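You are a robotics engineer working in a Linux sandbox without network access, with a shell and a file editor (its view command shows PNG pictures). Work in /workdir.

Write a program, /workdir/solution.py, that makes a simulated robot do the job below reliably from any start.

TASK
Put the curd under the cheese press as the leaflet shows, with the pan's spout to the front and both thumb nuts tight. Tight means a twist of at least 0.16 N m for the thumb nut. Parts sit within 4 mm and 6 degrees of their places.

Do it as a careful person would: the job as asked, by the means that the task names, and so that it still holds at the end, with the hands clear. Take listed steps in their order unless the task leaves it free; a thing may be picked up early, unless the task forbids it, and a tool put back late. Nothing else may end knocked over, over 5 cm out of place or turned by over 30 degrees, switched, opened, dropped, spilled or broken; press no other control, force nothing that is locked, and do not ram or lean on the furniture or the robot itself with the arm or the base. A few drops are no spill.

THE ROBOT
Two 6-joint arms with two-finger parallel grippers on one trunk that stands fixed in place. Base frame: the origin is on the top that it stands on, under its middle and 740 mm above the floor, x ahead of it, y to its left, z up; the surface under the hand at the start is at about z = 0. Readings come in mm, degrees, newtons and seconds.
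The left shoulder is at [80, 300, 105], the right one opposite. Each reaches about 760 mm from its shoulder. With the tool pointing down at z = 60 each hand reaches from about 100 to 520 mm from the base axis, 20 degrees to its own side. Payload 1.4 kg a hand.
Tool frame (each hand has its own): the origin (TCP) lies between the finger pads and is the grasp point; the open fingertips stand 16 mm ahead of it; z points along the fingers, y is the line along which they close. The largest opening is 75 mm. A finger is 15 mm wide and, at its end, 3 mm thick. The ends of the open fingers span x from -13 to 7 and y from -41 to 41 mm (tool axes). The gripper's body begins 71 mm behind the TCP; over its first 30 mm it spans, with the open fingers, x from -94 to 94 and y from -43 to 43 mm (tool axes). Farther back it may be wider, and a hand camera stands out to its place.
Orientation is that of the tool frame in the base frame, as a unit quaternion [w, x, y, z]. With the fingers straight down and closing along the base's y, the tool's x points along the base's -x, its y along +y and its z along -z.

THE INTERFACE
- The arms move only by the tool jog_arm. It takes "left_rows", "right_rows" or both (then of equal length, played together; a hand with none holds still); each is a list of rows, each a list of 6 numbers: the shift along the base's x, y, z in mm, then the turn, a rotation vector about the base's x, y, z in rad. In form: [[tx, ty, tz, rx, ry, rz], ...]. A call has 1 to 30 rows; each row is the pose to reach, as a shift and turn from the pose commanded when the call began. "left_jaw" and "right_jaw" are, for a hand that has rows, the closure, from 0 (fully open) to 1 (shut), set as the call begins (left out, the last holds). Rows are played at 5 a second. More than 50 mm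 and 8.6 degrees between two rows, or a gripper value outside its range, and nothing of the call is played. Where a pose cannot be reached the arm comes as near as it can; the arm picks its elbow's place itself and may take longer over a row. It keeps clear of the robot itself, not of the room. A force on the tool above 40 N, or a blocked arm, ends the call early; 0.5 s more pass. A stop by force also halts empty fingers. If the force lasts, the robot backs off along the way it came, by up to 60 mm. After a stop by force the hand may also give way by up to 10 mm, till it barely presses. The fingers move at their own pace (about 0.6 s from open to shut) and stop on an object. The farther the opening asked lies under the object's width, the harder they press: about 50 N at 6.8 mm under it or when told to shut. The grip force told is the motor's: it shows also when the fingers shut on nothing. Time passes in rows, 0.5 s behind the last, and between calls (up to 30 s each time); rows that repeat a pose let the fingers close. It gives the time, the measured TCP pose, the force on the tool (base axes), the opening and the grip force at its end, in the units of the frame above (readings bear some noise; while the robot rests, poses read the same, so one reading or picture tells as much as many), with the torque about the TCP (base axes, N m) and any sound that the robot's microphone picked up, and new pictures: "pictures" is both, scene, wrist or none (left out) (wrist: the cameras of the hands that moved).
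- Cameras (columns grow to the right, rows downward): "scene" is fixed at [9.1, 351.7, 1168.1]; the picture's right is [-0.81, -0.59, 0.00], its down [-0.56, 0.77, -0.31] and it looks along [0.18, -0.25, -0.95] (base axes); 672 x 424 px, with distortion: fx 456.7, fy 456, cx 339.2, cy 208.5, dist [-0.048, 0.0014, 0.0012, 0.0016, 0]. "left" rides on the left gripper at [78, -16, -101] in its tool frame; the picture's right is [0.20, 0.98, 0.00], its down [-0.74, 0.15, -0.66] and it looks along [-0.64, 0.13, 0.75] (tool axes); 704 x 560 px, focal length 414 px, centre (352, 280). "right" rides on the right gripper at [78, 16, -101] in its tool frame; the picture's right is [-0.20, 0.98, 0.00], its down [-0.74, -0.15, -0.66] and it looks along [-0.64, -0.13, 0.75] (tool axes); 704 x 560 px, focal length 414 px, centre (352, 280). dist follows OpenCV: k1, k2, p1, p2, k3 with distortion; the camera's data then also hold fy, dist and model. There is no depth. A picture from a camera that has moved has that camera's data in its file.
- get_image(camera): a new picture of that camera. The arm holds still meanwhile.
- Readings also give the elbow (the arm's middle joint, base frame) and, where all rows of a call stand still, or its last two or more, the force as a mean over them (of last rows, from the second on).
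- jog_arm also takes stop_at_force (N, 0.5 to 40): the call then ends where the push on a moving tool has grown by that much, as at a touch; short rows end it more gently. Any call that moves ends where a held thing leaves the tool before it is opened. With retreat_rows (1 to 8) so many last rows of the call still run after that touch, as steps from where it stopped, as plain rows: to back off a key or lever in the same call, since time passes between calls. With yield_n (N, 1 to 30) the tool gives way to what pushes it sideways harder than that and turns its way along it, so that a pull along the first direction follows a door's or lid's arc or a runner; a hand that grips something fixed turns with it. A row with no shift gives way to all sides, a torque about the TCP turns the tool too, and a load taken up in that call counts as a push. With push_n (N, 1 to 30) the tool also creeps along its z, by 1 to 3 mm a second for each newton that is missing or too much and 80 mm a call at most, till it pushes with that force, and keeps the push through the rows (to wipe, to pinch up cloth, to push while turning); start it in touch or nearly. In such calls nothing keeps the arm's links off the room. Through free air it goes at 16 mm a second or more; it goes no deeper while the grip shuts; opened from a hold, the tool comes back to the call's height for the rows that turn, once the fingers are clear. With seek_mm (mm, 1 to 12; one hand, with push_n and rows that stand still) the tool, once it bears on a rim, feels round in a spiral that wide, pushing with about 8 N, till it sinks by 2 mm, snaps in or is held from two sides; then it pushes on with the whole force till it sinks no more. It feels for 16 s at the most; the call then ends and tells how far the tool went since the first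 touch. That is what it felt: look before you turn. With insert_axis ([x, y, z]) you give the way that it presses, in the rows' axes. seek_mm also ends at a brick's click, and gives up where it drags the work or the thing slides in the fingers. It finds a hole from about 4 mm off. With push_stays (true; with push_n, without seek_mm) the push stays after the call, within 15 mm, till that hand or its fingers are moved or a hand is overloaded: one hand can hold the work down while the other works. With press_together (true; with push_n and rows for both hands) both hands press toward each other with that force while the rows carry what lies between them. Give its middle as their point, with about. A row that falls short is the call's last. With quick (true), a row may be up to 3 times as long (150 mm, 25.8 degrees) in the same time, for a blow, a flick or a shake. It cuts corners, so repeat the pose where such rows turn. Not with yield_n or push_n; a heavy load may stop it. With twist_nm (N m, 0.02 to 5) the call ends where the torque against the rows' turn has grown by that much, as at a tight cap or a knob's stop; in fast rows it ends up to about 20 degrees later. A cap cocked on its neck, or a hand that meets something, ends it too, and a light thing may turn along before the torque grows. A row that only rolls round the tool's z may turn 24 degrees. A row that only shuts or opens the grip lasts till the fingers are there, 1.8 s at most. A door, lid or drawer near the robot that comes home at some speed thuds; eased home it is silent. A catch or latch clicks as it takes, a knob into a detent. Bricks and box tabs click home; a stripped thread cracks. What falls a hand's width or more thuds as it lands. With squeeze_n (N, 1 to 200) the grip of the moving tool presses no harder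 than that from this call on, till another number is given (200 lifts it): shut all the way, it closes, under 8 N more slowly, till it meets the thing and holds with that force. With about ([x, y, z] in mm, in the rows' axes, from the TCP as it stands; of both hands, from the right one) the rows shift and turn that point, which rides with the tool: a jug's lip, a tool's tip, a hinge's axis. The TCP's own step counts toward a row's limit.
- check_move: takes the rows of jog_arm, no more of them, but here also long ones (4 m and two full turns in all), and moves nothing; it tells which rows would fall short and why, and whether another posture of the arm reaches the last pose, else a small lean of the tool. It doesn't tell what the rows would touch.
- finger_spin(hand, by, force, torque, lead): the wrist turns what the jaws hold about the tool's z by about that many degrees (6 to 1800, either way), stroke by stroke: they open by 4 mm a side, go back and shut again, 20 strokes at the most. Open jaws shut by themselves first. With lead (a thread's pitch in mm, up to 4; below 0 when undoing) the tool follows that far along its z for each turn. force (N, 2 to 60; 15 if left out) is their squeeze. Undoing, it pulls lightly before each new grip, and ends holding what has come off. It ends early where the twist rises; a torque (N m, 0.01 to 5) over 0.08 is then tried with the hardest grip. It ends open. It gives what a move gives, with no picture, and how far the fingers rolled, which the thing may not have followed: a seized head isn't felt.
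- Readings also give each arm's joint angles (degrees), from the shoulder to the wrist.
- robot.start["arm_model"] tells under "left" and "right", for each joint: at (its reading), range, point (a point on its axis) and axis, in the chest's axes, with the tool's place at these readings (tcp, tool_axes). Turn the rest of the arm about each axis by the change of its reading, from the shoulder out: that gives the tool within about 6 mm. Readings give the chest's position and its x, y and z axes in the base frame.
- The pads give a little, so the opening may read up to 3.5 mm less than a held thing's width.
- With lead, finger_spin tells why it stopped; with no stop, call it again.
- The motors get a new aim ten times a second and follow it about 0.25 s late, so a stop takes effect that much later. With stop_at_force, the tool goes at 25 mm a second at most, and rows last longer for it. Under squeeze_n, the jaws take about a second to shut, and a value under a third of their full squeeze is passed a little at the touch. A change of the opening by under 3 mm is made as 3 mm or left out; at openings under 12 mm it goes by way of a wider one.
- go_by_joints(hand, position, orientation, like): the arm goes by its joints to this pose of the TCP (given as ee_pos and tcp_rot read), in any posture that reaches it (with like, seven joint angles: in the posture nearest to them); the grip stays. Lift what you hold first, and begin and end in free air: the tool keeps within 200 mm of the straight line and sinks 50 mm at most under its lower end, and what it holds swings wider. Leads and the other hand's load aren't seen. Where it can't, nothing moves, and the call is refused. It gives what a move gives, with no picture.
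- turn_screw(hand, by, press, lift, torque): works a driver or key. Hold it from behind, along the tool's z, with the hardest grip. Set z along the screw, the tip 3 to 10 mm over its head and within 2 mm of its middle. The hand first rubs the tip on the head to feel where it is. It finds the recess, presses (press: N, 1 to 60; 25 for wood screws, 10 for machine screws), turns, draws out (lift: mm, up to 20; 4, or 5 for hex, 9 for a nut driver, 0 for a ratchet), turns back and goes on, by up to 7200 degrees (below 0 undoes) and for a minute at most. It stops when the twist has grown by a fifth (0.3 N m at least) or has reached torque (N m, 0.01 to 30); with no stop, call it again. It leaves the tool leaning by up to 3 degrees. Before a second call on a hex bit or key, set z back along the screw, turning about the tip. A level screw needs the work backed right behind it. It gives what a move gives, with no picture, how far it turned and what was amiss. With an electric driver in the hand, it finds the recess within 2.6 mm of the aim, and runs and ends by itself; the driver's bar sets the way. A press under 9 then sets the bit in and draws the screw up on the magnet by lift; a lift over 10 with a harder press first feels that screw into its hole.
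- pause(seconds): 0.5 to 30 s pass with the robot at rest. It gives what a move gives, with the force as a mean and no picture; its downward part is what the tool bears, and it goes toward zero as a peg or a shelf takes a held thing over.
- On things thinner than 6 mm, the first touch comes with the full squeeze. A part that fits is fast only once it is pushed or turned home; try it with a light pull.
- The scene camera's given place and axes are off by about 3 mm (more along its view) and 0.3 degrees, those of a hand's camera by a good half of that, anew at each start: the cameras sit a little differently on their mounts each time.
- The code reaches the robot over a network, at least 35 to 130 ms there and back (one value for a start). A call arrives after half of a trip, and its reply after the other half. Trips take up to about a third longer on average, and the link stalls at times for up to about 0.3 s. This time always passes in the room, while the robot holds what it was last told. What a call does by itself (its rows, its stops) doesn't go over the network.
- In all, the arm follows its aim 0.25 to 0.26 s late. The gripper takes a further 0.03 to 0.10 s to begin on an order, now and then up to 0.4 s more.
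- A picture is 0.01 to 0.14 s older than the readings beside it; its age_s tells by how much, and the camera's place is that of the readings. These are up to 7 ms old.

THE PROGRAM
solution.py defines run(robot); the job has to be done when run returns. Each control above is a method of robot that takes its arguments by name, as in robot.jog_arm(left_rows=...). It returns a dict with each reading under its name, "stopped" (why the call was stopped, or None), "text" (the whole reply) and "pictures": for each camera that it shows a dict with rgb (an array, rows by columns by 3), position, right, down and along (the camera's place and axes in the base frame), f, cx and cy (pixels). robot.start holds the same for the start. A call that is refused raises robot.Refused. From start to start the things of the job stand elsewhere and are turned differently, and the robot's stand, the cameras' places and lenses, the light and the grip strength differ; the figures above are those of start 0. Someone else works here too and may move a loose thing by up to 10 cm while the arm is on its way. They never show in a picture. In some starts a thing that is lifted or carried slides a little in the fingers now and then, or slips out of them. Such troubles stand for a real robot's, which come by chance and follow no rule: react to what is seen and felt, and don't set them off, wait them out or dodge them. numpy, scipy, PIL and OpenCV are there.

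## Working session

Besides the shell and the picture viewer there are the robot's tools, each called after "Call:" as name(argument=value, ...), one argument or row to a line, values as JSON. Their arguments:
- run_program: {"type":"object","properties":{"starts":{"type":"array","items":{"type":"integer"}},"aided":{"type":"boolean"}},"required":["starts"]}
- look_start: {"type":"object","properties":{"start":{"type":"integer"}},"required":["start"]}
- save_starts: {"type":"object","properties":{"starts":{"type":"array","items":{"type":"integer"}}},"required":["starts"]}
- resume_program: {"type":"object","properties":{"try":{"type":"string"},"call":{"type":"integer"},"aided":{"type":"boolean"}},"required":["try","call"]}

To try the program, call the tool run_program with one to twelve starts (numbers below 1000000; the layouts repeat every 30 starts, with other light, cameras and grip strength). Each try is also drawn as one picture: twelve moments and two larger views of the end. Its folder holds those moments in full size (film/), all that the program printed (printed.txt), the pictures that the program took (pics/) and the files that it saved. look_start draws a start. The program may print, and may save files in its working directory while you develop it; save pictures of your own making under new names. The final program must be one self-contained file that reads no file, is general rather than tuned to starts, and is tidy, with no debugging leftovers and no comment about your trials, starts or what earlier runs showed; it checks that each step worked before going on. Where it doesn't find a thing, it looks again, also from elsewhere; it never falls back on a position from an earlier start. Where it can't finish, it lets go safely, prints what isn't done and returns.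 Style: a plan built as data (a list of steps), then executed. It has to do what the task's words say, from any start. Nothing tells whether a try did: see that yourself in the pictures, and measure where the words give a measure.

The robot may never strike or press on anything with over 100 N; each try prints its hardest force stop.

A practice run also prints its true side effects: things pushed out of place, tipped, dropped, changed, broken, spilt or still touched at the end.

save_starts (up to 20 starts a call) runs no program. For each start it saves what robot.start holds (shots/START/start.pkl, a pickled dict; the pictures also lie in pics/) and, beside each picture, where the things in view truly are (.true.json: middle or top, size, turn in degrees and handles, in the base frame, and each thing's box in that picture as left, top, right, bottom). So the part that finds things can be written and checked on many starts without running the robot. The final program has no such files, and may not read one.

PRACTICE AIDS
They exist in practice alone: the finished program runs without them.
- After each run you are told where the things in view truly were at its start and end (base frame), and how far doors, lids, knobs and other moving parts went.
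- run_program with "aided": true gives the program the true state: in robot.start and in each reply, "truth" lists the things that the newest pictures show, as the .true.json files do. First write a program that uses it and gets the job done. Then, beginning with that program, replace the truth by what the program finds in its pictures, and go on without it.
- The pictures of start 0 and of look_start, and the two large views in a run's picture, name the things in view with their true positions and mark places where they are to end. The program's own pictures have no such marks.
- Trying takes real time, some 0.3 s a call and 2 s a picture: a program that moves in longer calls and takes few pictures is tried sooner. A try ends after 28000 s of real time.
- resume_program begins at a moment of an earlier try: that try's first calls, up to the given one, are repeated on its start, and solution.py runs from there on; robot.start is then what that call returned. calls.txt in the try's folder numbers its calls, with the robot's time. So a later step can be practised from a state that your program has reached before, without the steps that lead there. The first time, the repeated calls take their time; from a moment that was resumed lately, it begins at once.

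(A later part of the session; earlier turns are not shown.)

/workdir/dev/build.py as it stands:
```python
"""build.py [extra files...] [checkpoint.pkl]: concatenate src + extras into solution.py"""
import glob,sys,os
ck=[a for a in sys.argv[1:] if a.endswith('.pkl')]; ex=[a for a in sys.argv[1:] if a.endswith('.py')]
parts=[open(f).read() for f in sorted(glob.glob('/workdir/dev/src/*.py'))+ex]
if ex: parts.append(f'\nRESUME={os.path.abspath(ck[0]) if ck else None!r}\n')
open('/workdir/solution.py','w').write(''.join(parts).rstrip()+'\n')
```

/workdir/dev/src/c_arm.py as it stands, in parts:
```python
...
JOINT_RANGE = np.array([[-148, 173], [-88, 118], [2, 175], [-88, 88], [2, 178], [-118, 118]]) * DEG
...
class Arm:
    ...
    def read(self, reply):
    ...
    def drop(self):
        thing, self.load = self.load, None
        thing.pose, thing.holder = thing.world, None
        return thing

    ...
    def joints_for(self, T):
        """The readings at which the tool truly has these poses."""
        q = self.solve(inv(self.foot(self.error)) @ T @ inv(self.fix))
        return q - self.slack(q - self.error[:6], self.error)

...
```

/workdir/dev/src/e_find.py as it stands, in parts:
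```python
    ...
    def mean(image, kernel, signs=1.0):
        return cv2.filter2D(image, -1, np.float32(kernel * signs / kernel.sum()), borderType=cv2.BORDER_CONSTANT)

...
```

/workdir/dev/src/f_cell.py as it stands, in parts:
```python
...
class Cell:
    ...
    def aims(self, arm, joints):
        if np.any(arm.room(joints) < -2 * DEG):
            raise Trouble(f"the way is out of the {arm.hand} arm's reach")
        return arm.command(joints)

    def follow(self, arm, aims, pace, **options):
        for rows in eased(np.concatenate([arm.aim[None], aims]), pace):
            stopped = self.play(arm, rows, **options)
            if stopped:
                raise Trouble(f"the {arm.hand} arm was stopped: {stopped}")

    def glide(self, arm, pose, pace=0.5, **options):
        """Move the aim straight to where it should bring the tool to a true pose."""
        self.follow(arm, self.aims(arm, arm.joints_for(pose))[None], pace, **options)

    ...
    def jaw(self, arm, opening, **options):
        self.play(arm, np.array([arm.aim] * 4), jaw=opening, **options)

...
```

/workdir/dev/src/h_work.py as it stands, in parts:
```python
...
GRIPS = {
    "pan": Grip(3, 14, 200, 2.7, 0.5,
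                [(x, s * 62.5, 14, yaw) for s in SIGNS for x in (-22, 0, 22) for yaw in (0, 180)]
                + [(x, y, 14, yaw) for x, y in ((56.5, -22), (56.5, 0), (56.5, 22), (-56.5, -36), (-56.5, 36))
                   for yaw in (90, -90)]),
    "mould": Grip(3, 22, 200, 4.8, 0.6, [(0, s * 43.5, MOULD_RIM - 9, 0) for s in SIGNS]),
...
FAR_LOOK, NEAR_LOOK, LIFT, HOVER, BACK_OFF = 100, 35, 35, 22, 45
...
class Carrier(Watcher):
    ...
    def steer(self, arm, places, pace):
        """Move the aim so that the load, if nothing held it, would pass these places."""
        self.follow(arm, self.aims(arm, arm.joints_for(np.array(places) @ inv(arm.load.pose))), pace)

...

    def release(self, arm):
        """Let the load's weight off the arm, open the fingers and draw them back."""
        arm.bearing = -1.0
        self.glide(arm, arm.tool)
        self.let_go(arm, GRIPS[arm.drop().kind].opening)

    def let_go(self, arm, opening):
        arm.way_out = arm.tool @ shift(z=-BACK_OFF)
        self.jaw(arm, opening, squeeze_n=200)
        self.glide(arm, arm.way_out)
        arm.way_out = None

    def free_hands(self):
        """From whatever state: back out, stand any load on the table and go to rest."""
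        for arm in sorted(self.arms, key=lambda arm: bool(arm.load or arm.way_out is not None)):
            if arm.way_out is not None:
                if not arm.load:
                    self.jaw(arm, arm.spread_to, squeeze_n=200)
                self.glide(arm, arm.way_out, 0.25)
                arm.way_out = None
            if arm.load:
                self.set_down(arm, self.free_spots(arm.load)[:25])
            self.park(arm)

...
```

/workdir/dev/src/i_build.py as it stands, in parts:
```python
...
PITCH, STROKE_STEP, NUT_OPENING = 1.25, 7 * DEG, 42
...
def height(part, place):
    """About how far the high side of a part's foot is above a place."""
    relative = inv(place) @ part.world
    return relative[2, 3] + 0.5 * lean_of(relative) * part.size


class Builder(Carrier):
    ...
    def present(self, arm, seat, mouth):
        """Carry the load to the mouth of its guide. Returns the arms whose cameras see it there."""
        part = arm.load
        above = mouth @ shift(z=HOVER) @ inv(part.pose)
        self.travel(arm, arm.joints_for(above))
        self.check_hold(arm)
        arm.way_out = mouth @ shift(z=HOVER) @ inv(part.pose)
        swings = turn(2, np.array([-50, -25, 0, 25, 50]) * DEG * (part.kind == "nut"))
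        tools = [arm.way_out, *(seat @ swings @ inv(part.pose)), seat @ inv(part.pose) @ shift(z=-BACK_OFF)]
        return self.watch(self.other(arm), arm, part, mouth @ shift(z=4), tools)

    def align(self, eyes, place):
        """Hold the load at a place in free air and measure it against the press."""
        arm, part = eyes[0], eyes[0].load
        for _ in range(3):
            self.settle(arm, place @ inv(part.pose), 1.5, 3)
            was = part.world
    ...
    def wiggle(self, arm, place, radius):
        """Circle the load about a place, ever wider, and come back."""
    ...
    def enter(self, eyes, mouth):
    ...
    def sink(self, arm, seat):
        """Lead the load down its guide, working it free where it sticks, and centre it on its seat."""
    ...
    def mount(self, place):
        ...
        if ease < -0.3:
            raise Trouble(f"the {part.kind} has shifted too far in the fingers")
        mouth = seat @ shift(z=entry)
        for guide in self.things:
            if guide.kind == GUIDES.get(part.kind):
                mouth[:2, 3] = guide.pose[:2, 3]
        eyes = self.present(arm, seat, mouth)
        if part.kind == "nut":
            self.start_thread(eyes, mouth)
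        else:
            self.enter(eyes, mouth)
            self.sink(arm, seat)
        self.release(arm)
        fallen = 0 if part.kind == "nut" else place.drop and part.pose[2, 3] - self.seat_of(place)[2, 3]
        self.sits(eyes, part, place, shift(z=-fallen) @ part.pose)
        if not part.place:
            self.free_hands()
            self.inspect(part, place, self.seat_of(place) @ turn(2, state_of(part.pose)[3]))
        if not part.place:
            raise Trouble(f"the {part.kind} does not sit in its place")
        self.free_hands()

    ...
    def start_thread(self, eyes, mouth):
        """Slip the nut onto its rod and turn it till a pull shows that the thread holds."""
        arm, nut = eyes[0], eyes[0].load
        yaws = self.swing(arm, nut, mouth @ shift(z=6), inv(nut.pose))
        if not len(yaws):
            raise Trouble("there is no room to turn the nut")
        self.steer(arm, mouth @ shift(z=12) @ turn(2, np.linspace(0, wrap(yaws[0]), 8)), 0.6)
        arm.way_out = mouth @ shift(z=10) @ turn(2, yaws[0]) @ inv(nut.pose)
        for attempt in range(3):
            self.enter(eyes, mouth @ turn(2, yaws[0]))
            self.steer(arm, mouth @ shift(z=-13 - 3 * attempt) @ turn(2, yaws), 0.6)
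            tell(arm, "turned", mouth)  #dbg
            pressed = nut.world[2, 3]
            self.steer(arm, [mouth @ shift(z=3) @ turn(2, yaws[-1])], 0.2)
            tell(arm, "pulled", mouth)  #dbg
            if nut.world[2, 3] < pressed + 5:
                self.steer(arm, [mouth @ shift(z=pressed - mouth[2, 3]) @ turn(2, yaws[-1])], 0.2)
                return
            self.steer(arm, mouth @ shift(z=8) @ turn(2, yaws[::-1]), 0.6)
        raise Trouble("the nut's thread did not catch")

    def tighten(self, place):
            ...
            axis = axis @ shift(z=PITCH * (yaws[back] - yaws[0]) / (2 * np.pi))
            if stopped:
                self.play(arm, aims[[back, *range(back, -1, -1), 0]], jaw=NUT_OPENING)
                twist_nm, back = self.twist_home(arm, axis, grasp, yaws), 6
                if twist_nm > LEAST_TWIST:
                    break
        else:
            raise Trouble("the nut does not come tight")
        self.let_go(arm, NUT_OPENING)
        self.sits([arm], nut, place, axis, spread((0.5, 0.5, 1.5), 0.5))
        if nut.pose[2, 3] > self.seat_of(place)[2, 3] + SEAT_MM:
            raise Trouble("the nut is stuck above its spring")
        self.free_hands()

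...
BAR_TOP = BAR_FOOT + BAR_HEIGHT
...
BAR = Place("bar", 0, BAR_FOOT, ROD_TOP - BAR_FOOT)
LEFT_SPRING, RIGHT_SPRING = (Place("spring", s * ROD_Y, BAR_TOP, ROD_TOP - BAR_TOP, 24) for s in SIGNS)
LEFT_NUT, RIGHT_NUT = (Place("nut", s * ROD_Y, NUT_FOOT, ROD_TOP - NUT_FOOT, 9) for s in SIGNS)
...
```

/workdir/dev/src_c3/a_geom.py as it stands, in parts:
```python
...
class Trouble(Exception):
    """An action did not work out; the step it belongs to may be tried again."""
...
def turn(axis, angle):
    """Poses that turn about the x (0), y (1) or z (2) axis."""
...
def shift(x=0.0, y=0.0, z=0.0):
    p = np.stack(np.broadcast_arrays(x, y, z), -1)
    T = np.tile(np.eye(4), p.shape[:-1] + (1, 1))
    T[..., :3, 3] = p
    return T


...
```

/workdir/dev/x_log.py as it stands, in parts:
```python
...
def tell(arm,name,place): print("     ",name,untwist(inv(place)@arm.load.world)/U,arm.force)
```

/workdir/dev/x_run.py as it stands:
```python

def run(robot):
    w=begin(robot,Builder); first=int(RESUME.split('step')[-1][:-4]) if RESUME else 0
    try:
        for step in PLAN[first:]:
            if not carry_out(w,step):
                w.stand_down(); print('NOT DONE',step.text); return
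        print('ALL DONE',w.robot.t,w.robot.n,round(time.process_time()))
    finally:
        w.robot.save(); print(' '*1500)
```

```bash
cd /workdir/dev; grep -a -A45 "^STEP put the right spring on 0" ../runs/026_start33/printed.txt | cut -c1-200 | grep -v look;  grep -a -A25 "^STEP put the left spring on 0" ../runs/026_start31/printed.txt | cut -c1-200 | grep -v look; ls ../runs/026_start35 | grep dbg | sed -n 30,60p | tr '\n' ' '
```

```text
STEP put the right spring on 0 457 213 53
   pick spring right 1.0 tilt 30 [-1.29 -4.83 27.66] [134.02 -29.22   0.    -0.  ]
   grip 16.7 [-0.92 -0.56  0.04 -0.01  0.04 -0.02] [-0.1 -0.7 -0.9]
   align {'mou': 0.9, 'bar': 0.89, 'fol': 0.81, 'pan': 0.84, 'spr': 0.71, 'pre': 0.78} [ 0.66  1.89 -1.31 -0.27 -0.07  0.08] [array([ 0.21,  0.08, -0.07]), array([-0.33,  0.54, -0.21])]
   align {'mou': 0.9, 'bar': 0.88, 'fol': 0.83, 'pan': 0.85, 'spr': 0.73, 'pre': 0.81} [-0.09  0.56 -0.05 -0.02 -0.05 -0.04] [array([ 0.04,  0.29, -0.31]), array([-0.28,  0.41, -0.23])]
      over [ 0.5   0.13  3.28 -0.23  0.1   0.  ] [1.  0.6 0.3]
      down [-0.25 -0.01 -9.2  -0.21  0.26  0.04] [ 1.1 -0.6 -0.1]
      down [-0.6  -0.34 -2.3  -0.22  0.26  0.04] [ 0.4  0.7 -0.5]
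   sits {'mou': 0.89, 'bar': 0.84, 'fol': 0.88, 'pan': 0.83, 'spr': 0.36, 'pre': 0.79} [-0.37 -1.31  0.18 -0.17  0.62  0.14]
   sits {'mou': 0.77, 'bar': 0.82, 'fol': 0.59, 'pan': 0.73, 'spr': 0.73, 'pre': 0.73} [-0.38 -0.81 19.05  0.82 -0.74 -0.07]
Trouble while trying to put the right spring on: the spring does not sit in its place.
   found nut 0.9 1.0 [303.92 446.11  -0.02   0.  ]
   found nut 0.8 0.0 [154. 482.   0.   0.]
   found spring 0.54 0.94 [402.87  -5.21  -0.     0.  ]
STEP put the right spring on 1 587 280 64
   pick spring left 1.0 tilt 35 [-2.87  4.97 27.19] [296.43 -15.   169.    -0.  ]
   grip 16.8 [-0.53 -0.39  1.49  0.12 -0.29  0.02] [ 0.9  0.4 -0.5]
   align {'mou': 0.69, 'bar': 0.88, 'fol': 0.63, 'pan': 0.73, 'spr': 0.64, 'pre': 0.7} [ 0.9   1.58 -0.31 -0.08 -0.09  0.1 ] [array([ 0.89,  1.8 , -0.03]), array([-0.79,  1.36,  0.31])]
   align {'mou': 0.69, 'bar': 0.89, 'fol': 0.74, 'pan': 0.71, 'spr': 0.62, 'pre': 0.69} [-0.25 -0.1   0.26 -0.1   0.08 -0.  ] [array([ 0.78,  1.55, -0.18]), array([-0.75,  1.41,  0.41])]
      over [ 0.3   0.35  2.36 -0.11  0.19  0.11] [ 0.8 -0.4  0.8]
      down [-0.63 -0.23 -8.21 -0.09  0.15 -0.04] [-0.5  0.2  0.3]
      down [-1.14 -0.65 -0.69  0.03  0.35 -0.17] [ 0.3  0.  -0.1]
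   sits {'mou': 0.73, 'bar': 0.85, 'fol': 0.82, 'pan': 0.74, 'spr': 0.29, 'pre': 0.65} [ -0.93  -0.19   0.15   0.36   0.19 -15.09]
   sits {'mou': 0.84, 'bar': 0.98, 'fol': 0.74, 'pan': 0.83, 'spr': 0.65, 'pre': 0.8} [ -0.53   4.17  18.03  -0.46   0.   -15.3 ]
Trouble while trying to put the right spring on: the spring does not sit in its place.
   found nut 0.89 1.0 [303.41 446.26  -0.03   0.  ]
   found nut 0.8 0.0 [154. 482.   0.   0.]
   found spring 0.53 0.91 [402.91  -4.99   0.     0.  ]
STEP put the right spring on 2 703 344 75
   pick spring left 1.0 tilt 35 [-4.06  4.06 27.19] [296.3  -10.02 167.98  -0.27]
   grip 16.8 [ 0.24 -0.1  -0.46  0.15 -0.06  0.  ] [-0.3 -1.   1.1]
STEP put the left spring on 0 542 257 57
   pick spring left 0.23 tilt 40 [ 3.21  5.57 26.66] [ 144.49 -239.77   -0.05   -0.  ]
   grip 16.6 [-0.72 -0.   -1.1  -0.03 -0.08  0.03] [0.3 0.2 0.1]
   align {'mou': 0.91, 'bar': 0.92, 'fol': 0.92, 'pan': 0.89, 'spr': 0.68, 'pre': 0.88} [-2.75 -2.62 -0.88  0.56 -0.7  -0.12] [array([-1.45, -0.85,  0.22]), array([ 1.42, -0.01, -0.12])]
   align {'mou': 0.92, 'bar': 0.93, 'fol': 0.86, 'pan': 0.89, 'spr': 0.67, 'pre': 0.9} [-0.09 -0.18 -0.36 -0.02 -0.2   0.03] [array([-1.36, -0.95,  0.07]), array([ 1.31, -0.06, -0.18])]
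      over [ 0.17 -0.21  3.28 -0.33 -0.02 -0.07] [0.4 0.4 0.6]
      down [-0.64 -1.5  -0.53 -1.54 -0.21 -0.17] [-0.2  1.1  2.4]
      wiggled [-0.53 -1.97 -0.65 -1.72  0.33 -0.01] [-1.4  0.9  2. ]
   align {'mou': 0.92, 'bar': 0.94, 'fol': 0.89, 'pan': 0.88, 'spr': 0.67, 'pre': 0.87} [ 1.15 -0.26 -0.29  0.19 -0.04  0.1 ] [array([-1.45, -0.15, -0.43]), array([ 1.15, -0.17, -0.32])]
   align {'mou': 0.93, 'bar': 0.92, 'fol': 0.87, 'pan': 0.89, 'spr': 0.7, 'pre': 0.89} [ 0.34 -0.11 -0.16  0.14 -0.02  0.09] [array([-1.39,  0.13, -0.51]), array([ 1.07, -0.14, -0.39])]
      over [ 0.28  0.15  2.41  0.01 -0.14  0.04] [ 0.  -0.6 -0.1]
      down [-0.28 -0.28 -8.67 -0.02 -0.19 -0.11] [-0.6 -0.5 -0.1]
      down [ 0.43  0.82 -0.66 -0.01 -0.29 -0.08] [ 0.6 -0.2  0.2]
   sits {'mou': 0.92, 'bar': 0.89, 'fol': 0.85, 'pan': 0.9, 'spr': 0.35, 'pre': 0.87} [-0.21  1.11  0.62  0.05 -0.27 44.88]
   sits {'mou': 0.83, 'bar': 0.97, 'fol': 0.89, 'pan': 0.88, 'spr': 0.64, 'pre': 0.89} [-0.29  0.56 17.61 -0.36 -0.86 44.87]
Trouble while trying to put the left spring on: the spring does not sit in its place.
   found nut 0.88 0.91 [187.84 387.57  -0.05   0.  ]
   found nut 0.84 0.81 [405.   331.4   -0.31   0.  ]
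STEP put the left spring on 1 688 335 70
   pick spring left 1.0 tilt 35 [ 0.    5.74 27.19] [294.76  74.61 167.66   0.78]
dbg0198confirm.jpg dbg0200confirm.jpg dbg0203confirm.jpg dbg0206confirm.jpg dbg0210confirm.jpg dbg0216align.jpg dbg0220align.jpg dbg0224align.jpg dbg0239end.jpg dbg0245confirm.jpg dbg0247confirm.jpg dbg0250confirm.jpg dbg0253confirm.jpg dbg0257confirm.jpg dbg0263align.jpg dbg0271end.jpg dbg0279end.jpg dbg0306confirm.jpg dbg0308confirm.jpg dbg0310confirm.jpg dbg0313confirm.jpg dbg0315confirm.jpg dbg0319align.jpg dbg0320confirm.jpg dbg0321confirm.jpg dbg0326confirm.jpg dbg0359confirm.jpg dbg0361confirm.jpg dbg0390confirm.jpg dbg0392confirm.jpg dbg0394confirm.jpg 
```

```bash
cd /workdir/dev; python3 -c "
import cv2,numpy as np
a=cv2.imread('../runs/026_start35/dbg0271end.jpg'); b=cv2.imread('../runs/026_start35/dbg0279end.jpg'); print(a.shape,b.shape)
cv2.imwrite('v.png',cv2.resize(np.vstack([a,b]),None,fx=.66,fy=.66,interpolation=cv2.INTER_AREA))"
```

```text
(880, 2816, 3) (880, 2816, 3)
```

View /workdir/dev/v.png

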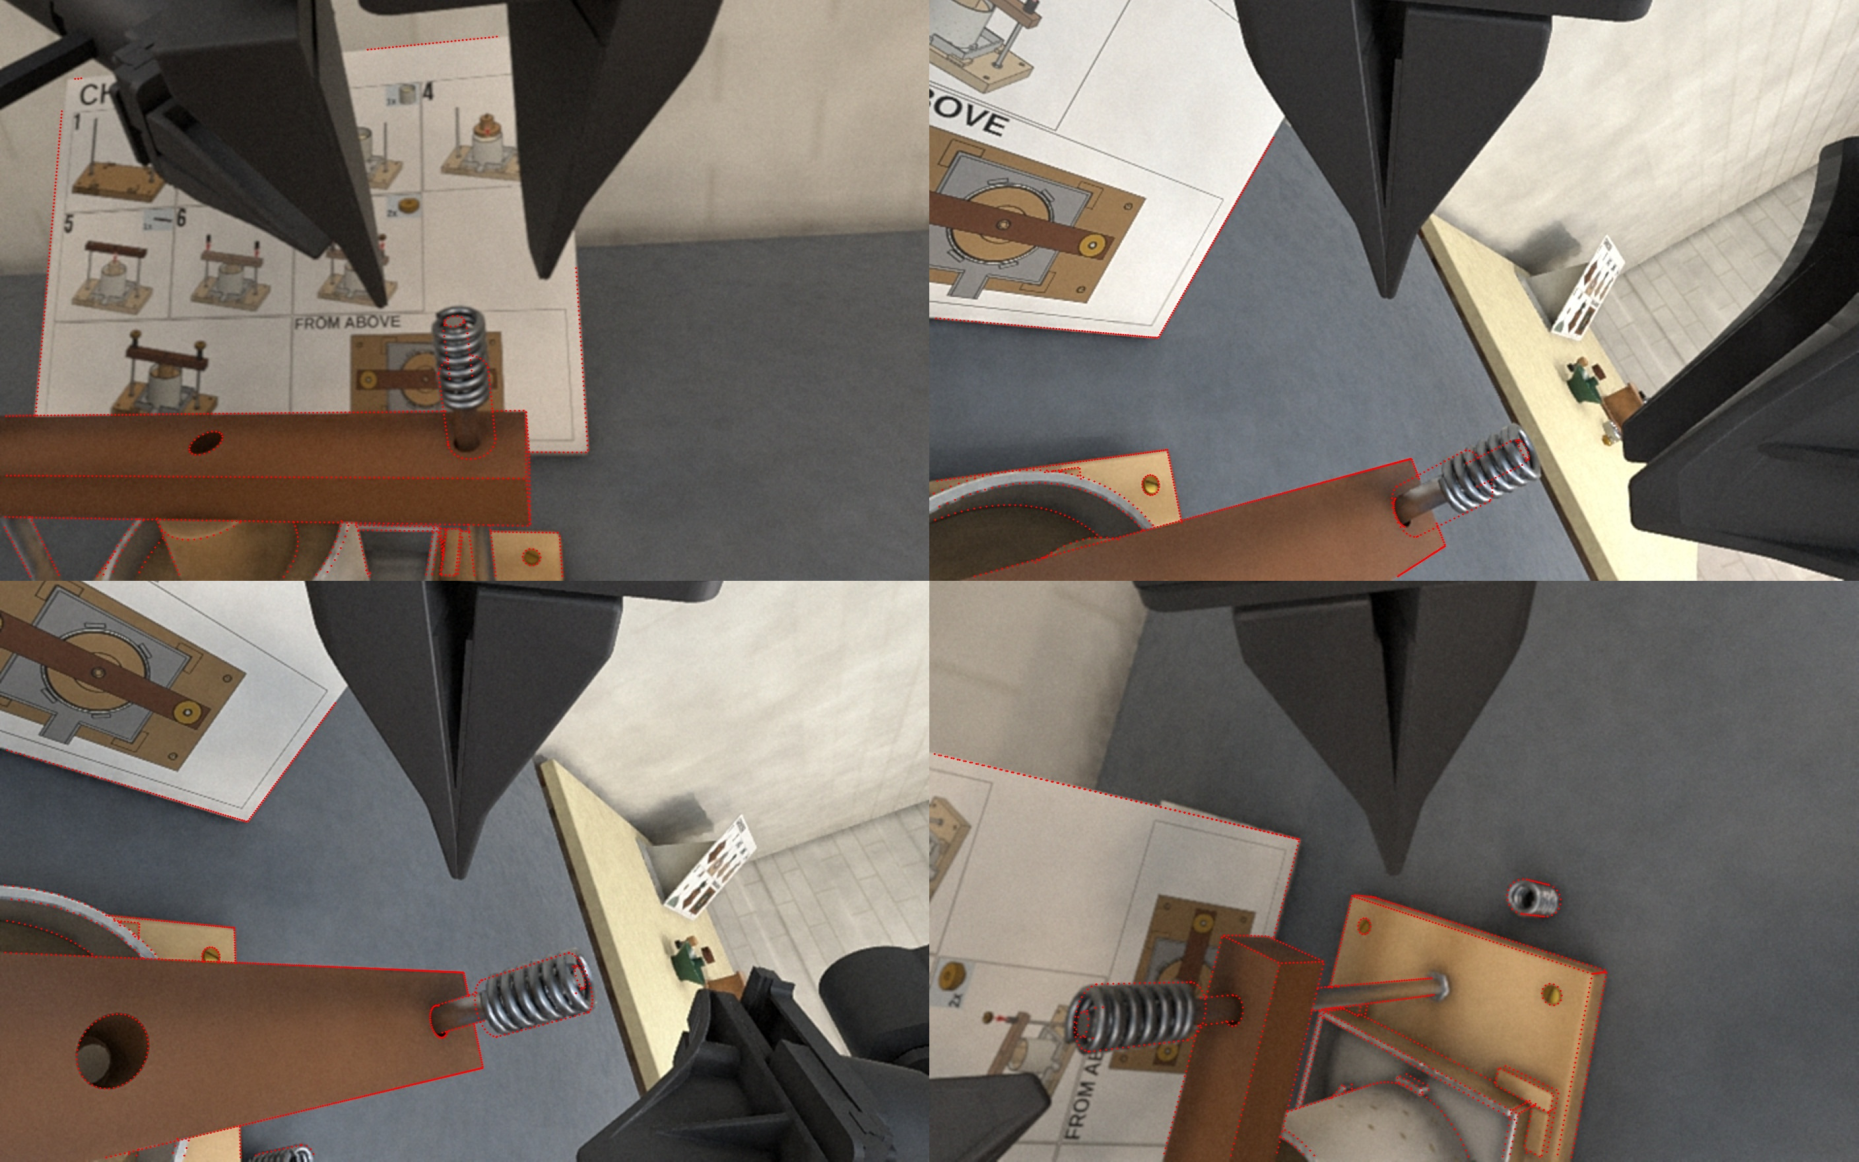

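```bash
cd /workdir/dev; grep -a -A75 "^STEP slide the cross bar down the rods 0" ../runs/026_start32/printed.txt | cut -c1-180 | grep -v "look\|found" | head -48;  grep -a -A12 "^STEP stand the mould with the curd in the pan 0" ../runs/026_start32/printed.txt | cut -c1-180;  grep -a -A6 "^STEP start the right thumb nut 0" ../runs/026_start33/printed.txt | cut -c1-180
```

```text
STEP slide the cross bar down the rods 0 437 206 59
   pick bar left 0.42 tilt 30 [ -0.   -23.    19.66] [372.4  302.1   -0.13  -1.44]
   grip 29.4 [ 0.75 -1.28  0.82  0.17 -0.28 -0.17] [-0.3 -0.4 -0.3]
   align {'mou': 0.98, 'fol': 0.75, 'pan': 0.4, 'bar': 0.97, 'pre': 0.9} [-0.79 -0.69  0.33 -0.01  0.2   0.14] [array([ 0.45,  0.66, -0.67]), array([ 2.4 ,  1.46, -0.98])]
   align {'mou': 1.0, 'fol': 0.83, 'pan': 0.36, 'bar': 0.97, 'pre': 0.92} [ 0.18  0.05 -0.09  0.01 -0.04  0.01] [array([ 0.43,  0.49, -0.54]), array([ 2.49,  1.8 , -1.21])]
      over [-0.5  -0.    3.14  0.31  0.15 -0.13] [-0.4 -0.6 -0.4]
      down [-0.63  0.41 -7.46  0.3   0.14 -0.13] [ 1.   0.3 -0.7]
      down [-0.32  0.22 45.63  0.3   0.1   0.03] [-0.1 -0.3 -0.6]
      down [-0.14  0.22 32.42  0.47  0.11 -0.05] [ 1.7 -0.8  0.3]
      down [-0.39 -0.   19.87  0.47  0.11 -0.05] [ 0.6 -0.6 -0.2]
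      down [-0.31  0.26  8.88  0.64  0.24  0.06] [ 1.5  0.1 -0.4]
      down [-0.18  0.69  6.12  1.05  0.5   0.04] [1.  0.6 4. ]
      wiggled [ 0.26  1.17  5.75  1.38  0.6  -0.36] [-0.1  1.3  2.3]
      down [-0.12  0.85  5.72  1.31  0.64 -0.18] [0.6 0.  2.4]
      wiggled [-0.27  0.65  5.83  1.31  0.68 -0.34] [1.3 0.5 2.8]
Trouble while trying to slide the cross bar down the rods: the bar is stuck above its seat.
STEP slide the cross bar down the rods 1 580 281 72
   pick bar left 0.41 tilt 30 [-0.   23.   19.66] [444.78 -62.37  -1.08   0.09]
   grip 29.4 [ 0.62 -0.68 -1.71  0.12 -0.03  0.17] [-0.1  1.6 -1.1]
   align {'mou': 0.99, 'fol': 0.78, 'pan': 0.98, 'bar': 0.97, 'pre': 0.86} [ 1.21  0.67 -0.04  0.06 -0.44  0.12] [array([ 0.6 ,  1.  , -0.42]), array([ 2.53, -0.83, -0.69])]
   align {'mou': 0.98, 'fol': 0.79, 'pan': 0.99, 'bar': 0.97, 'pre': 0.88} [ 0.14  0.15  0.43 -0.16  0.02 -0.15] [array([ 0.57,  1.23, -0.82]), array([ 2.55, -0.64, -0.73])]
      over [-0.17  0.25  3.8  -0.2   0.02  0.07] [ 0.1 -0.5  0.3]
      down [ 0.59  0.02 -7.88 -0.02  0.04  0.15] [ 0.1 -0.8  0.3]
      down [ 0.17 -0.11 43.96 -0.18 -0.13  0.11] [ 1.  -0.2 -0.6]
      down [ 1.12 -0.36 39.55 -1.27 -1.16  0.27] [ 0.1 -1.1  4.2]
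      wiggled [ 1.1  -0.15 39.05 -1.29 -1.38  0.07] [-0.3  0.3  0.8]
      down [ 1.11 -0.39 37.8  -1.18 -1.47  0.02] [-0.1  0.1  3.8]
      wiggled [ 0.53  0.16 26.17 -0.18 -0.04  0.42] [ 0.6 -0.8 -0.5]
      down [ 0.16  0.32 11.74 -0.25  0.04  0.4 ] [ 0.7 -0.8 -0.3]
      down [ 0.76  0.2   1.92 -0.51 -0.21  0.38] [0.2 0.5 2.4]
   sits {'mou': 0.9, 'fol': 0.82, 'pan': 0.92, 'bar': 0.98, 'pre': 0.8} [ 0.22 -0.06  0.35 -0.01 -0.6   0.2 ]
STEP put the right spring on 0 677 325 78
   pick spring right 1.0 tilt 30 [-4.83 -1.29 27.66] [ 344.06 -238.     -0.05    0.  ]
   grip 16.9 [ 0.22 -0.02 -0.21 -0.03 -0.07  0.04] [0. 0. 0.]
   align {'mou': 0.89, 'bar': 0.85, 'fol': 0.81, 'pan': 0.88, 'spr': 0.59, 'pre': 0.82} [-1.54 -0.02 -0.26  0.02 -0.25  0.01] [array([ 1.17,  0.55, -0.54]), array([ 0.03, -0.44, -1
   align {'mou': 0.91, 'bar': 0.84, 'fol': 0.8, 'pan': 0.86, 'spr': 0.59, 'pre': 0.8} [-0.1   0.15  0.23 -0.11 -0.03 -0.01] [array([ 1.13,  0.74, -0.69]), array([ 0.23, -0.53, -1.1
      over [ 0.19 -0.37  2.98 -0.07  0.28 -0.26] [0.2 0.2 0.2]
      down [ 0.57 -0.   -7.09 -0.06  0.4  -0.25] [ 0.8  0.  -0.4]
      down [ 0.08 -0.15  1.56  0.03  0.25 -0.18] [-0.1 -0.3  0.9]
   sits {'mou': 0.92, 'bar': 0.83, 'fol': 0.84, 'pan': 0.87, 'spr': 0.79, 'pre': 0.82} [ 0.38  0.28  0.55 -0.26  0.48 29.74]
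STEP put the left spring on 0 737 358 85
   pick spring right 1.0 tilt 35 [-5.74  0.   27.19] [ 371.86 -307.42   -0.03   -0.  ]
   grip 16.6 [ 0.34 -1.91 -0.31 -0.42 -0.11  0.28] [0.  0.  0.5]
   align {'mou': 0.82, 'bar': 0.9, 'fol': 0.84, 'pan': 0.74, 'spr': 0.59, 'pre': 0.81} [ 0.6  -0.41 -1.01 -0.03  0.34 -0.08] [array([ 0.76, -0.64, -0.21]), array([-0.28, -0.07, -0.
      over [-0.22  0.3   2.12  0.3   0.53 -0.  ] [0.5 0.7 1. ]
      down [ 0.03  0.26 -8.06  0.3   0.54 -0.  ] [-0.2  0.7 -0.1]
      down [ 0.13  0.15 -1.29  0.15  0.53 -0.05] [-0.5  0.3  0.4]
   sits {'mou': 0.8, 'bar': 0.84, 'fol': 0.86, 'pan': 0.77, 'spr': 0.37, 'pre': 0.76} [-0.35 -1.31  0.26 -0.02  0.36 74.95]
STEP stand the mould with the curd in the pan 0 199 82 32
   pick mould right 1.0 tilt 25 [-15.34  40.92  82.06] [ 251.84 -251.91   -1.15   -0.  ]
   look 0.97 [ 1.69 -1.01  0.36 -0.04 -0.01 -0.  ]
   look 0.96 [ 0.29 -0.31 -0.01  0.06  0.04 -0.  ]
   look 0.93 [ 0.48  0.16  0.03  0.04 -0.08 -0.  ]
   grip 3.1 [ 0.24  0.56 -0.47  0.31 -0.35  0.17] [-0.4  0.   0.9]
   look 0.91 [ 3.51  1.25  0.56 -0.53 -0.15 -0.  ]
   LOST [ 230.39 -197.46   91.36   -0.11] time: 217.5 93
Trouble while trying to stand the mould with the curd in the pan: the mould has slipped out of the fingers.
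   found mould 0.72 0.78 [ 180.64 -198.02   -0.98    0.  ]
   found bar 0.85 0.81 [372.4  302.1   -0.13  -1.44]
   found follower 0.89 0.79 [460.53 -55.65   0.57   0.  ]
   found nut 0.92 1.0 [253.42 412.06  -0.03   0.  ]
STEP start the right thumb nut 0 834 410 85
   pick nut left 0.39 tilt 35 [-4.97 -2.87 18.19] [303.41 446.26  -0.03   0.  ]
   look 0.96 [ 0.71 -1.52 -0.44 -0.02  0.04  0.  ]
   look 0.0 [ 0.  0. -0.  0. -0. -0.]
Trouble while trying to start the right thumb nut: the nut is not where it was.
   found nut 0.89 0.88 [346.19 536.26  -0.02   0.  ]
   found nut 0.8 0.0 [154. 482.   0.   0.]
```

```bash
cd /workdir/dev; cat > ed.py <<'E'
def sub(f,a,b,n=1):
    f='/workdir/dev/'+f; s=open(f).read(); assert s.count(a)>=1,(f,a); assert n==0 or s.count(a)==n,(f,a,s.count(a)); open(f,'w').write(s.replace(a,b))
E
python3 - <<'E'
from ed import sub
sub('src/i_build.py','ROD_TOP - BAR_TOP, 24)','ROD_TOP - BAR_TOP, 10)')
sub('src/h_work.py','''    def release(self, arm):
        """Let the load's weight off the arm, open the fingers and draw them back."""
        arm.bearing = -1.0
        self.glide(arm, arm.tool)
        self.let_go(arm, GRIPS[arm.drop().kind].opening)

    def let_go(self, arm, opening):
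        arm.way_out = arm.tool @ shift(z=-BACK_OFF)
        self.jaw(arm, opening, squeeze_n=200)
        self.glide(arm, arm.way_out)
        arm.way_out = None
''','''    def release(self, arm, way_out=None):
        """Let the load's weight off the arm, open the fingers and draw them back."""
        arm.bearing = -1.0
        self.glide(arm, arm.tool)
        arm.drop()
        arm.way_out = arm.tool @ shift(z=-BACK_OFF) if way_out is None else way_out
        self.back_out(arm)

    def back_out(self, arm):
        """Leave the work by the way noted, with open fingers unless they carry something."""
        way_out, arm.way_out = arm.way_out, None
        if not arm.load:
            self.jaw(arm, arm.spread_to, squeeze_n=200)
        joints = arm.joints_for(way_out).clip(*JOINT_RANGE.T)
        self.follow(arm, self.aims(arm, joints)[None], 0.25 if arm.load else 0.5)
''')
sub('src/h_work.py','''                if not arm.load:
                    self.jaw(arm, arm.spread_to, squeeze_n=200)
                self.glide(arm, arm.way_out, 0.25)
                arm.way_out = None
''','''                self.back_out(arm)
''')
sub('src/i_build.py','''            self.start_thread(eyes, mouth)
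        else:
            self.enter(eyes, mouth)
            self.sink(arm, seat)
        self.release(arm)
''','''            self.release(arm, self.start_thread(eyes, mouth))
        else:
            self.enter(eyes, mouth)
            self.sink(arm, seat)
            self.release(arm)
''')
sub('src/i_build.py','''        """Slip the nut onto its rod and turn it till a pull shows that the thread holds."""''','''        """Slip the nut onto its rod and turn it till a pull shows that the thread holds. Returns a way out."""''')
sub('src/i_build.py','''                self.steer(arm, [mouth @ shift(z=pressed - mouth[2, 3]) @ turn(2, yaws[-1])], 0.2)
                return
''','''                caught = mouth @ shift(z=pressed - mouth[2, 3])
                self.steer(arm, [caught @ turn(2, yaws[-1])], 0.2)
                return caught @ turn(2, yaws.mean()) @ inv(nut.pose) @ shift(z=-BACK_OFF)
''')
sub('src/i_build.py','''        self.let_go(arm, NUT_OPENING)
''','''        self.back_out(arm)
''')
sub('src/i_build.py','''        part = arm.load
        for _ in range(12):
            before = height(part, seat)
            if before < 3.5:
                break
            place = seat @ shift(z=max(before - 16, -4))
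            self.steer(arm, [place], 0.15)
            tell(arm, "down", seat)  #dbg
            if height(part, seat) > max(before - 9, 3.5):
                self.wiggle(arm, place, 4)
                tell(arm, "wiggled", seat)  #dbg
                if height(part, seat) > max(before - 1, 3.5):
                    raise Trouble(f"the {part.kind} is stuck above its seat")
''','''        part, radius = arm.load, 4
        while (before := height(part, seat)) > 3.5:
            if radius > 16:
                raise Trouble(f"the {part.kind} is stuck above its seat")
            self.steer(arm, [seat @ shift(z=max(before - 16, -6))], 0.15)
            tell(arm, "down", seat)  #dbg
            if height(part, seat) > max(before - 9, 3.5):
                self.wiggle(arm, seat @ shift(z=height(part, seat) - 9), radius)
                tell(arm, "wiggled", seat)  #dbg
            radius = radius + 4 if height(part, seat) > max(before - 3, 3.5) else 4
''')
E
cat t40.py; cat t37.py | head -30
```

```text
from t37 import *
def debug(*a): pass
for s in map(int,sys.argv[1:]):
    w=world(s); out=[]; t0=time.time()
    def pick(c): w.c=c; out.append('%s %s %5.2f %2d'%(c.part.kind[:3],c.arm.hand[0],c.ease,round(np.arccos(-c.grasp[2,2])/DEG)))
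    def set_down(arm,spots): w.c.part.pose=spots[0]; out.append('RELAY')
    w.pick=pick; w.set_down=set_down; w.park=lambda a:None
    for step in PLAN[1:9]:
        p=step.arguments[0]
        if not [t for t in w.things if t.kind==p.kind and not t.place]: continue
        try: w.fetch(p.kind,w.seat_of(p)@shift(z=p.drop),p.entry-p.drop)
        except Trouble as t: out.append(str(t)); w.c=Choice(0,0,0,w.loose(p.kind)[0],0)
        w.c.part.pose=w.seat_of(p); w.c.part.place=p
    print(s,' | '.join(out),round(time.time()-t0),flush=True)
from lib import *
P=pickle.load(open('press30.pkl','rb')); P[19]=upright([295,-120,0,0]); pickle.dump(P,open('press30.pkl','wb'))
def world(s):
    f=Fake([(0,0,pickle.load(open(f'/workdir/shots/{s}/start.pkl','rb')))]); w=Builder(f)
    for a in w.arms: a.q=REST; a.opening=0
    w.press=Thing('press',P[s]); w.things=[w.press]+truth(s); return w
STEPS=(('pan',0,22,6),('mould',0,26,6),('follower',0,81,27),('bar',0,129,68.6),('spring',95,190,7.6),('spring',-95,190,7.6),('nut',95,195,2.6),('nut',-95,195,2.6))
if __name__=='__main__':
  for s in range(30):
    w=world(s); out=[]
    for kind,y,z,entry in STEPS:
        S=w.press.pose@shift(0,y,z); parts=[t for t in w.things if t.kind==kind and not t.mounted]
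        if not parts: out.append(kind[:3]+' --'); continue
        R=[(w.plan_grasp(a,p,S,entry),a,p) for p in parts for a in w.arms]
        (e,g),a,p=max(R,key=lambda r:r[0][0])
        out.append('%s %s %5.2f %2d'%(kind[:3],a.hand[0],e,round(np.arccos(-g[2,2])/DEG))+('!!' if e<=0 else '  '))
        p.pose=w.press.pose@shift(0,y,{'spring':149,'nut':179}.get(kind,z)); p.mounted=True
    print(s,P[s][:2,3],' | '.join(out),flush=True)
```

```bash
cd /workdir/dev; python3 - <<'E'
from ed import sub
sub('src/i_build.py','''        while (before := height(part, seat)) > 3.5:
            if radius > 16:
                raise Trouble(f"the {part.kind} is stuck above its seat")
''','''        for _ in range(16):
            before = height(part, seat)
            if before < 3.5 or radius > 16:
                break
''')
sub('src/i_build.py','''            radius = radius + 4 if height(part, seat) > max(before - 3, 3.5) else 4
''','''            radius = radius + 4 if height(part, seat) > before - 3 else 4
        if height(part, seat) > 3.5:
            raise Trouble(f"the {part.kind} is stuck above its seat")
''')
E
(python t40.py $(seq 0 14) > /tmp/a.txt 2>&1 & python t40.py $(seq 15 29) > /tmp/b.txt 2>&1; wait); cat /tmp/a.txt /tmp/b.txt | grep -v "relay " | sed 's/.*bar \([lr] *[-0-9.]* *[0-9]*\) | spr/spr/' | cut -c1-120
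```

```text
spr l  0.95 35 | spr l  1.00 30 | nut l  0.38 40 | nut l  0.41 30 1
spr r  1.00 30 | spr l  0.26 40 | nut l  0.38 40 | nut l  0.43 25 1
spr r  1.00 30 | spr r  1.00 35 | nut l  0.38 40 | nut l  0.43 25 1
spr r  1.00 30 | spr l  0.76 30 | nut l  0.39 35 | nut l  0.43 25 1
spr r  1.00 30 | spr l  0.77 30 | nut l  0.41 30 | nut l  0.41 30 1
spr r  0.67 30 | spr r  0.53 40 | nut r  0.39 35 | nut l  0.39 35 1
spr r  0.95 30 | spr r  1.00 35 | nut l  0.38 40 | nut r  0.28 40 1
spr r  0.95 30 | spr r  1.00 30 | nut r  0.41 30 | nut r  0.41 30 1
spr r  1.00 30 | spr l  0.98 30 | nut l  0.39 35 | nut l  0.41 30 1
spr r  1.00 30 | nut r  0.39 35 | nut l  0.41 30 1
spr r  0.95 30 | spr r  0.09  0 | RELAY | spr r  0.23 25 | nut r  0.41 30 | nut l  0.39 35 5
spr r  1.00 30 | spr r  1.00 35 | nut r  0.39 35 | nut l  0.41 30 1
spr r  1.00 30 | spr r  0.44  5 | RELAY | spr r  0.88 35 | nut l  0.38 40 | nut l  0.41 30 1
spr r  0.77 30 | spr r  0.18  0 | RELAY | spr r  0.73 30 | nut r  0.38 40 | nut l  0.43 25 4
spr r  1.00 30 | spr r  1.00 35 | nut l  0.38 40 | nut l  0.43 25 1
spr r  0.95 30 | spr r  0.52 25 | nut r  0.41 30 | nut l  0.39 35 1
spr l  0.95 35 | spr r  0.70 35 | nut l  0.35 40 | nut l  0.41 30 1
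spr r  1.00 30 | spr l  0.85 30 | nut l  0.39 35 | nut l  0.43 25 1
spr l  1.00 35 | spr r  1.00 40 | nut l  0.39 35 1
spr r  0.95 30 | spr l  0.98 30 | nut r  0.41 30 | nut l  0.39 35 1
spr r  1.00 30 | spr l  1.00 35 | nut l  0.38 40 | nut l  0.43 25 1
spr r  1.00 30 | spr l  1.00 40 | nut l  0.39 35 | nut l  0.43 25 1
spr r  1.00 30 | spr l  1.00 30 | nut l  0.38 40 1
spr r  1.00 30 | spr r  1.00 35 | nut l  0.38 40 | nut l  0.41 30 1
spr r  1.00 30 | spr r  1.00 10 | RELAY | spr l  1.00 40 | nut l  0.39 35 | nut l  0.42 25 2
spr l  1.00 35 | spr l  0.83 30 | nut l  0.39 35 | nut l  0.41 30 1
spr r  0.86 30 | spr l  1.00 40 | nut l  0.39 35 1
spr r  0.95 30 | nut l  0.38 40 | nut l  0.41 30 1
spr r  1.00 30 | spr r  1.00 35 | nut l  0.38 40 | nut l  0.41 30 1
spr r  1.00 30 | spr r  1.00 35 | nut l  0.38 40 | nut l  0.41 30 1
```

```bash
cd /workdir/dev; python build.py x_log.py x_run.py
```

```text
(no output)
```

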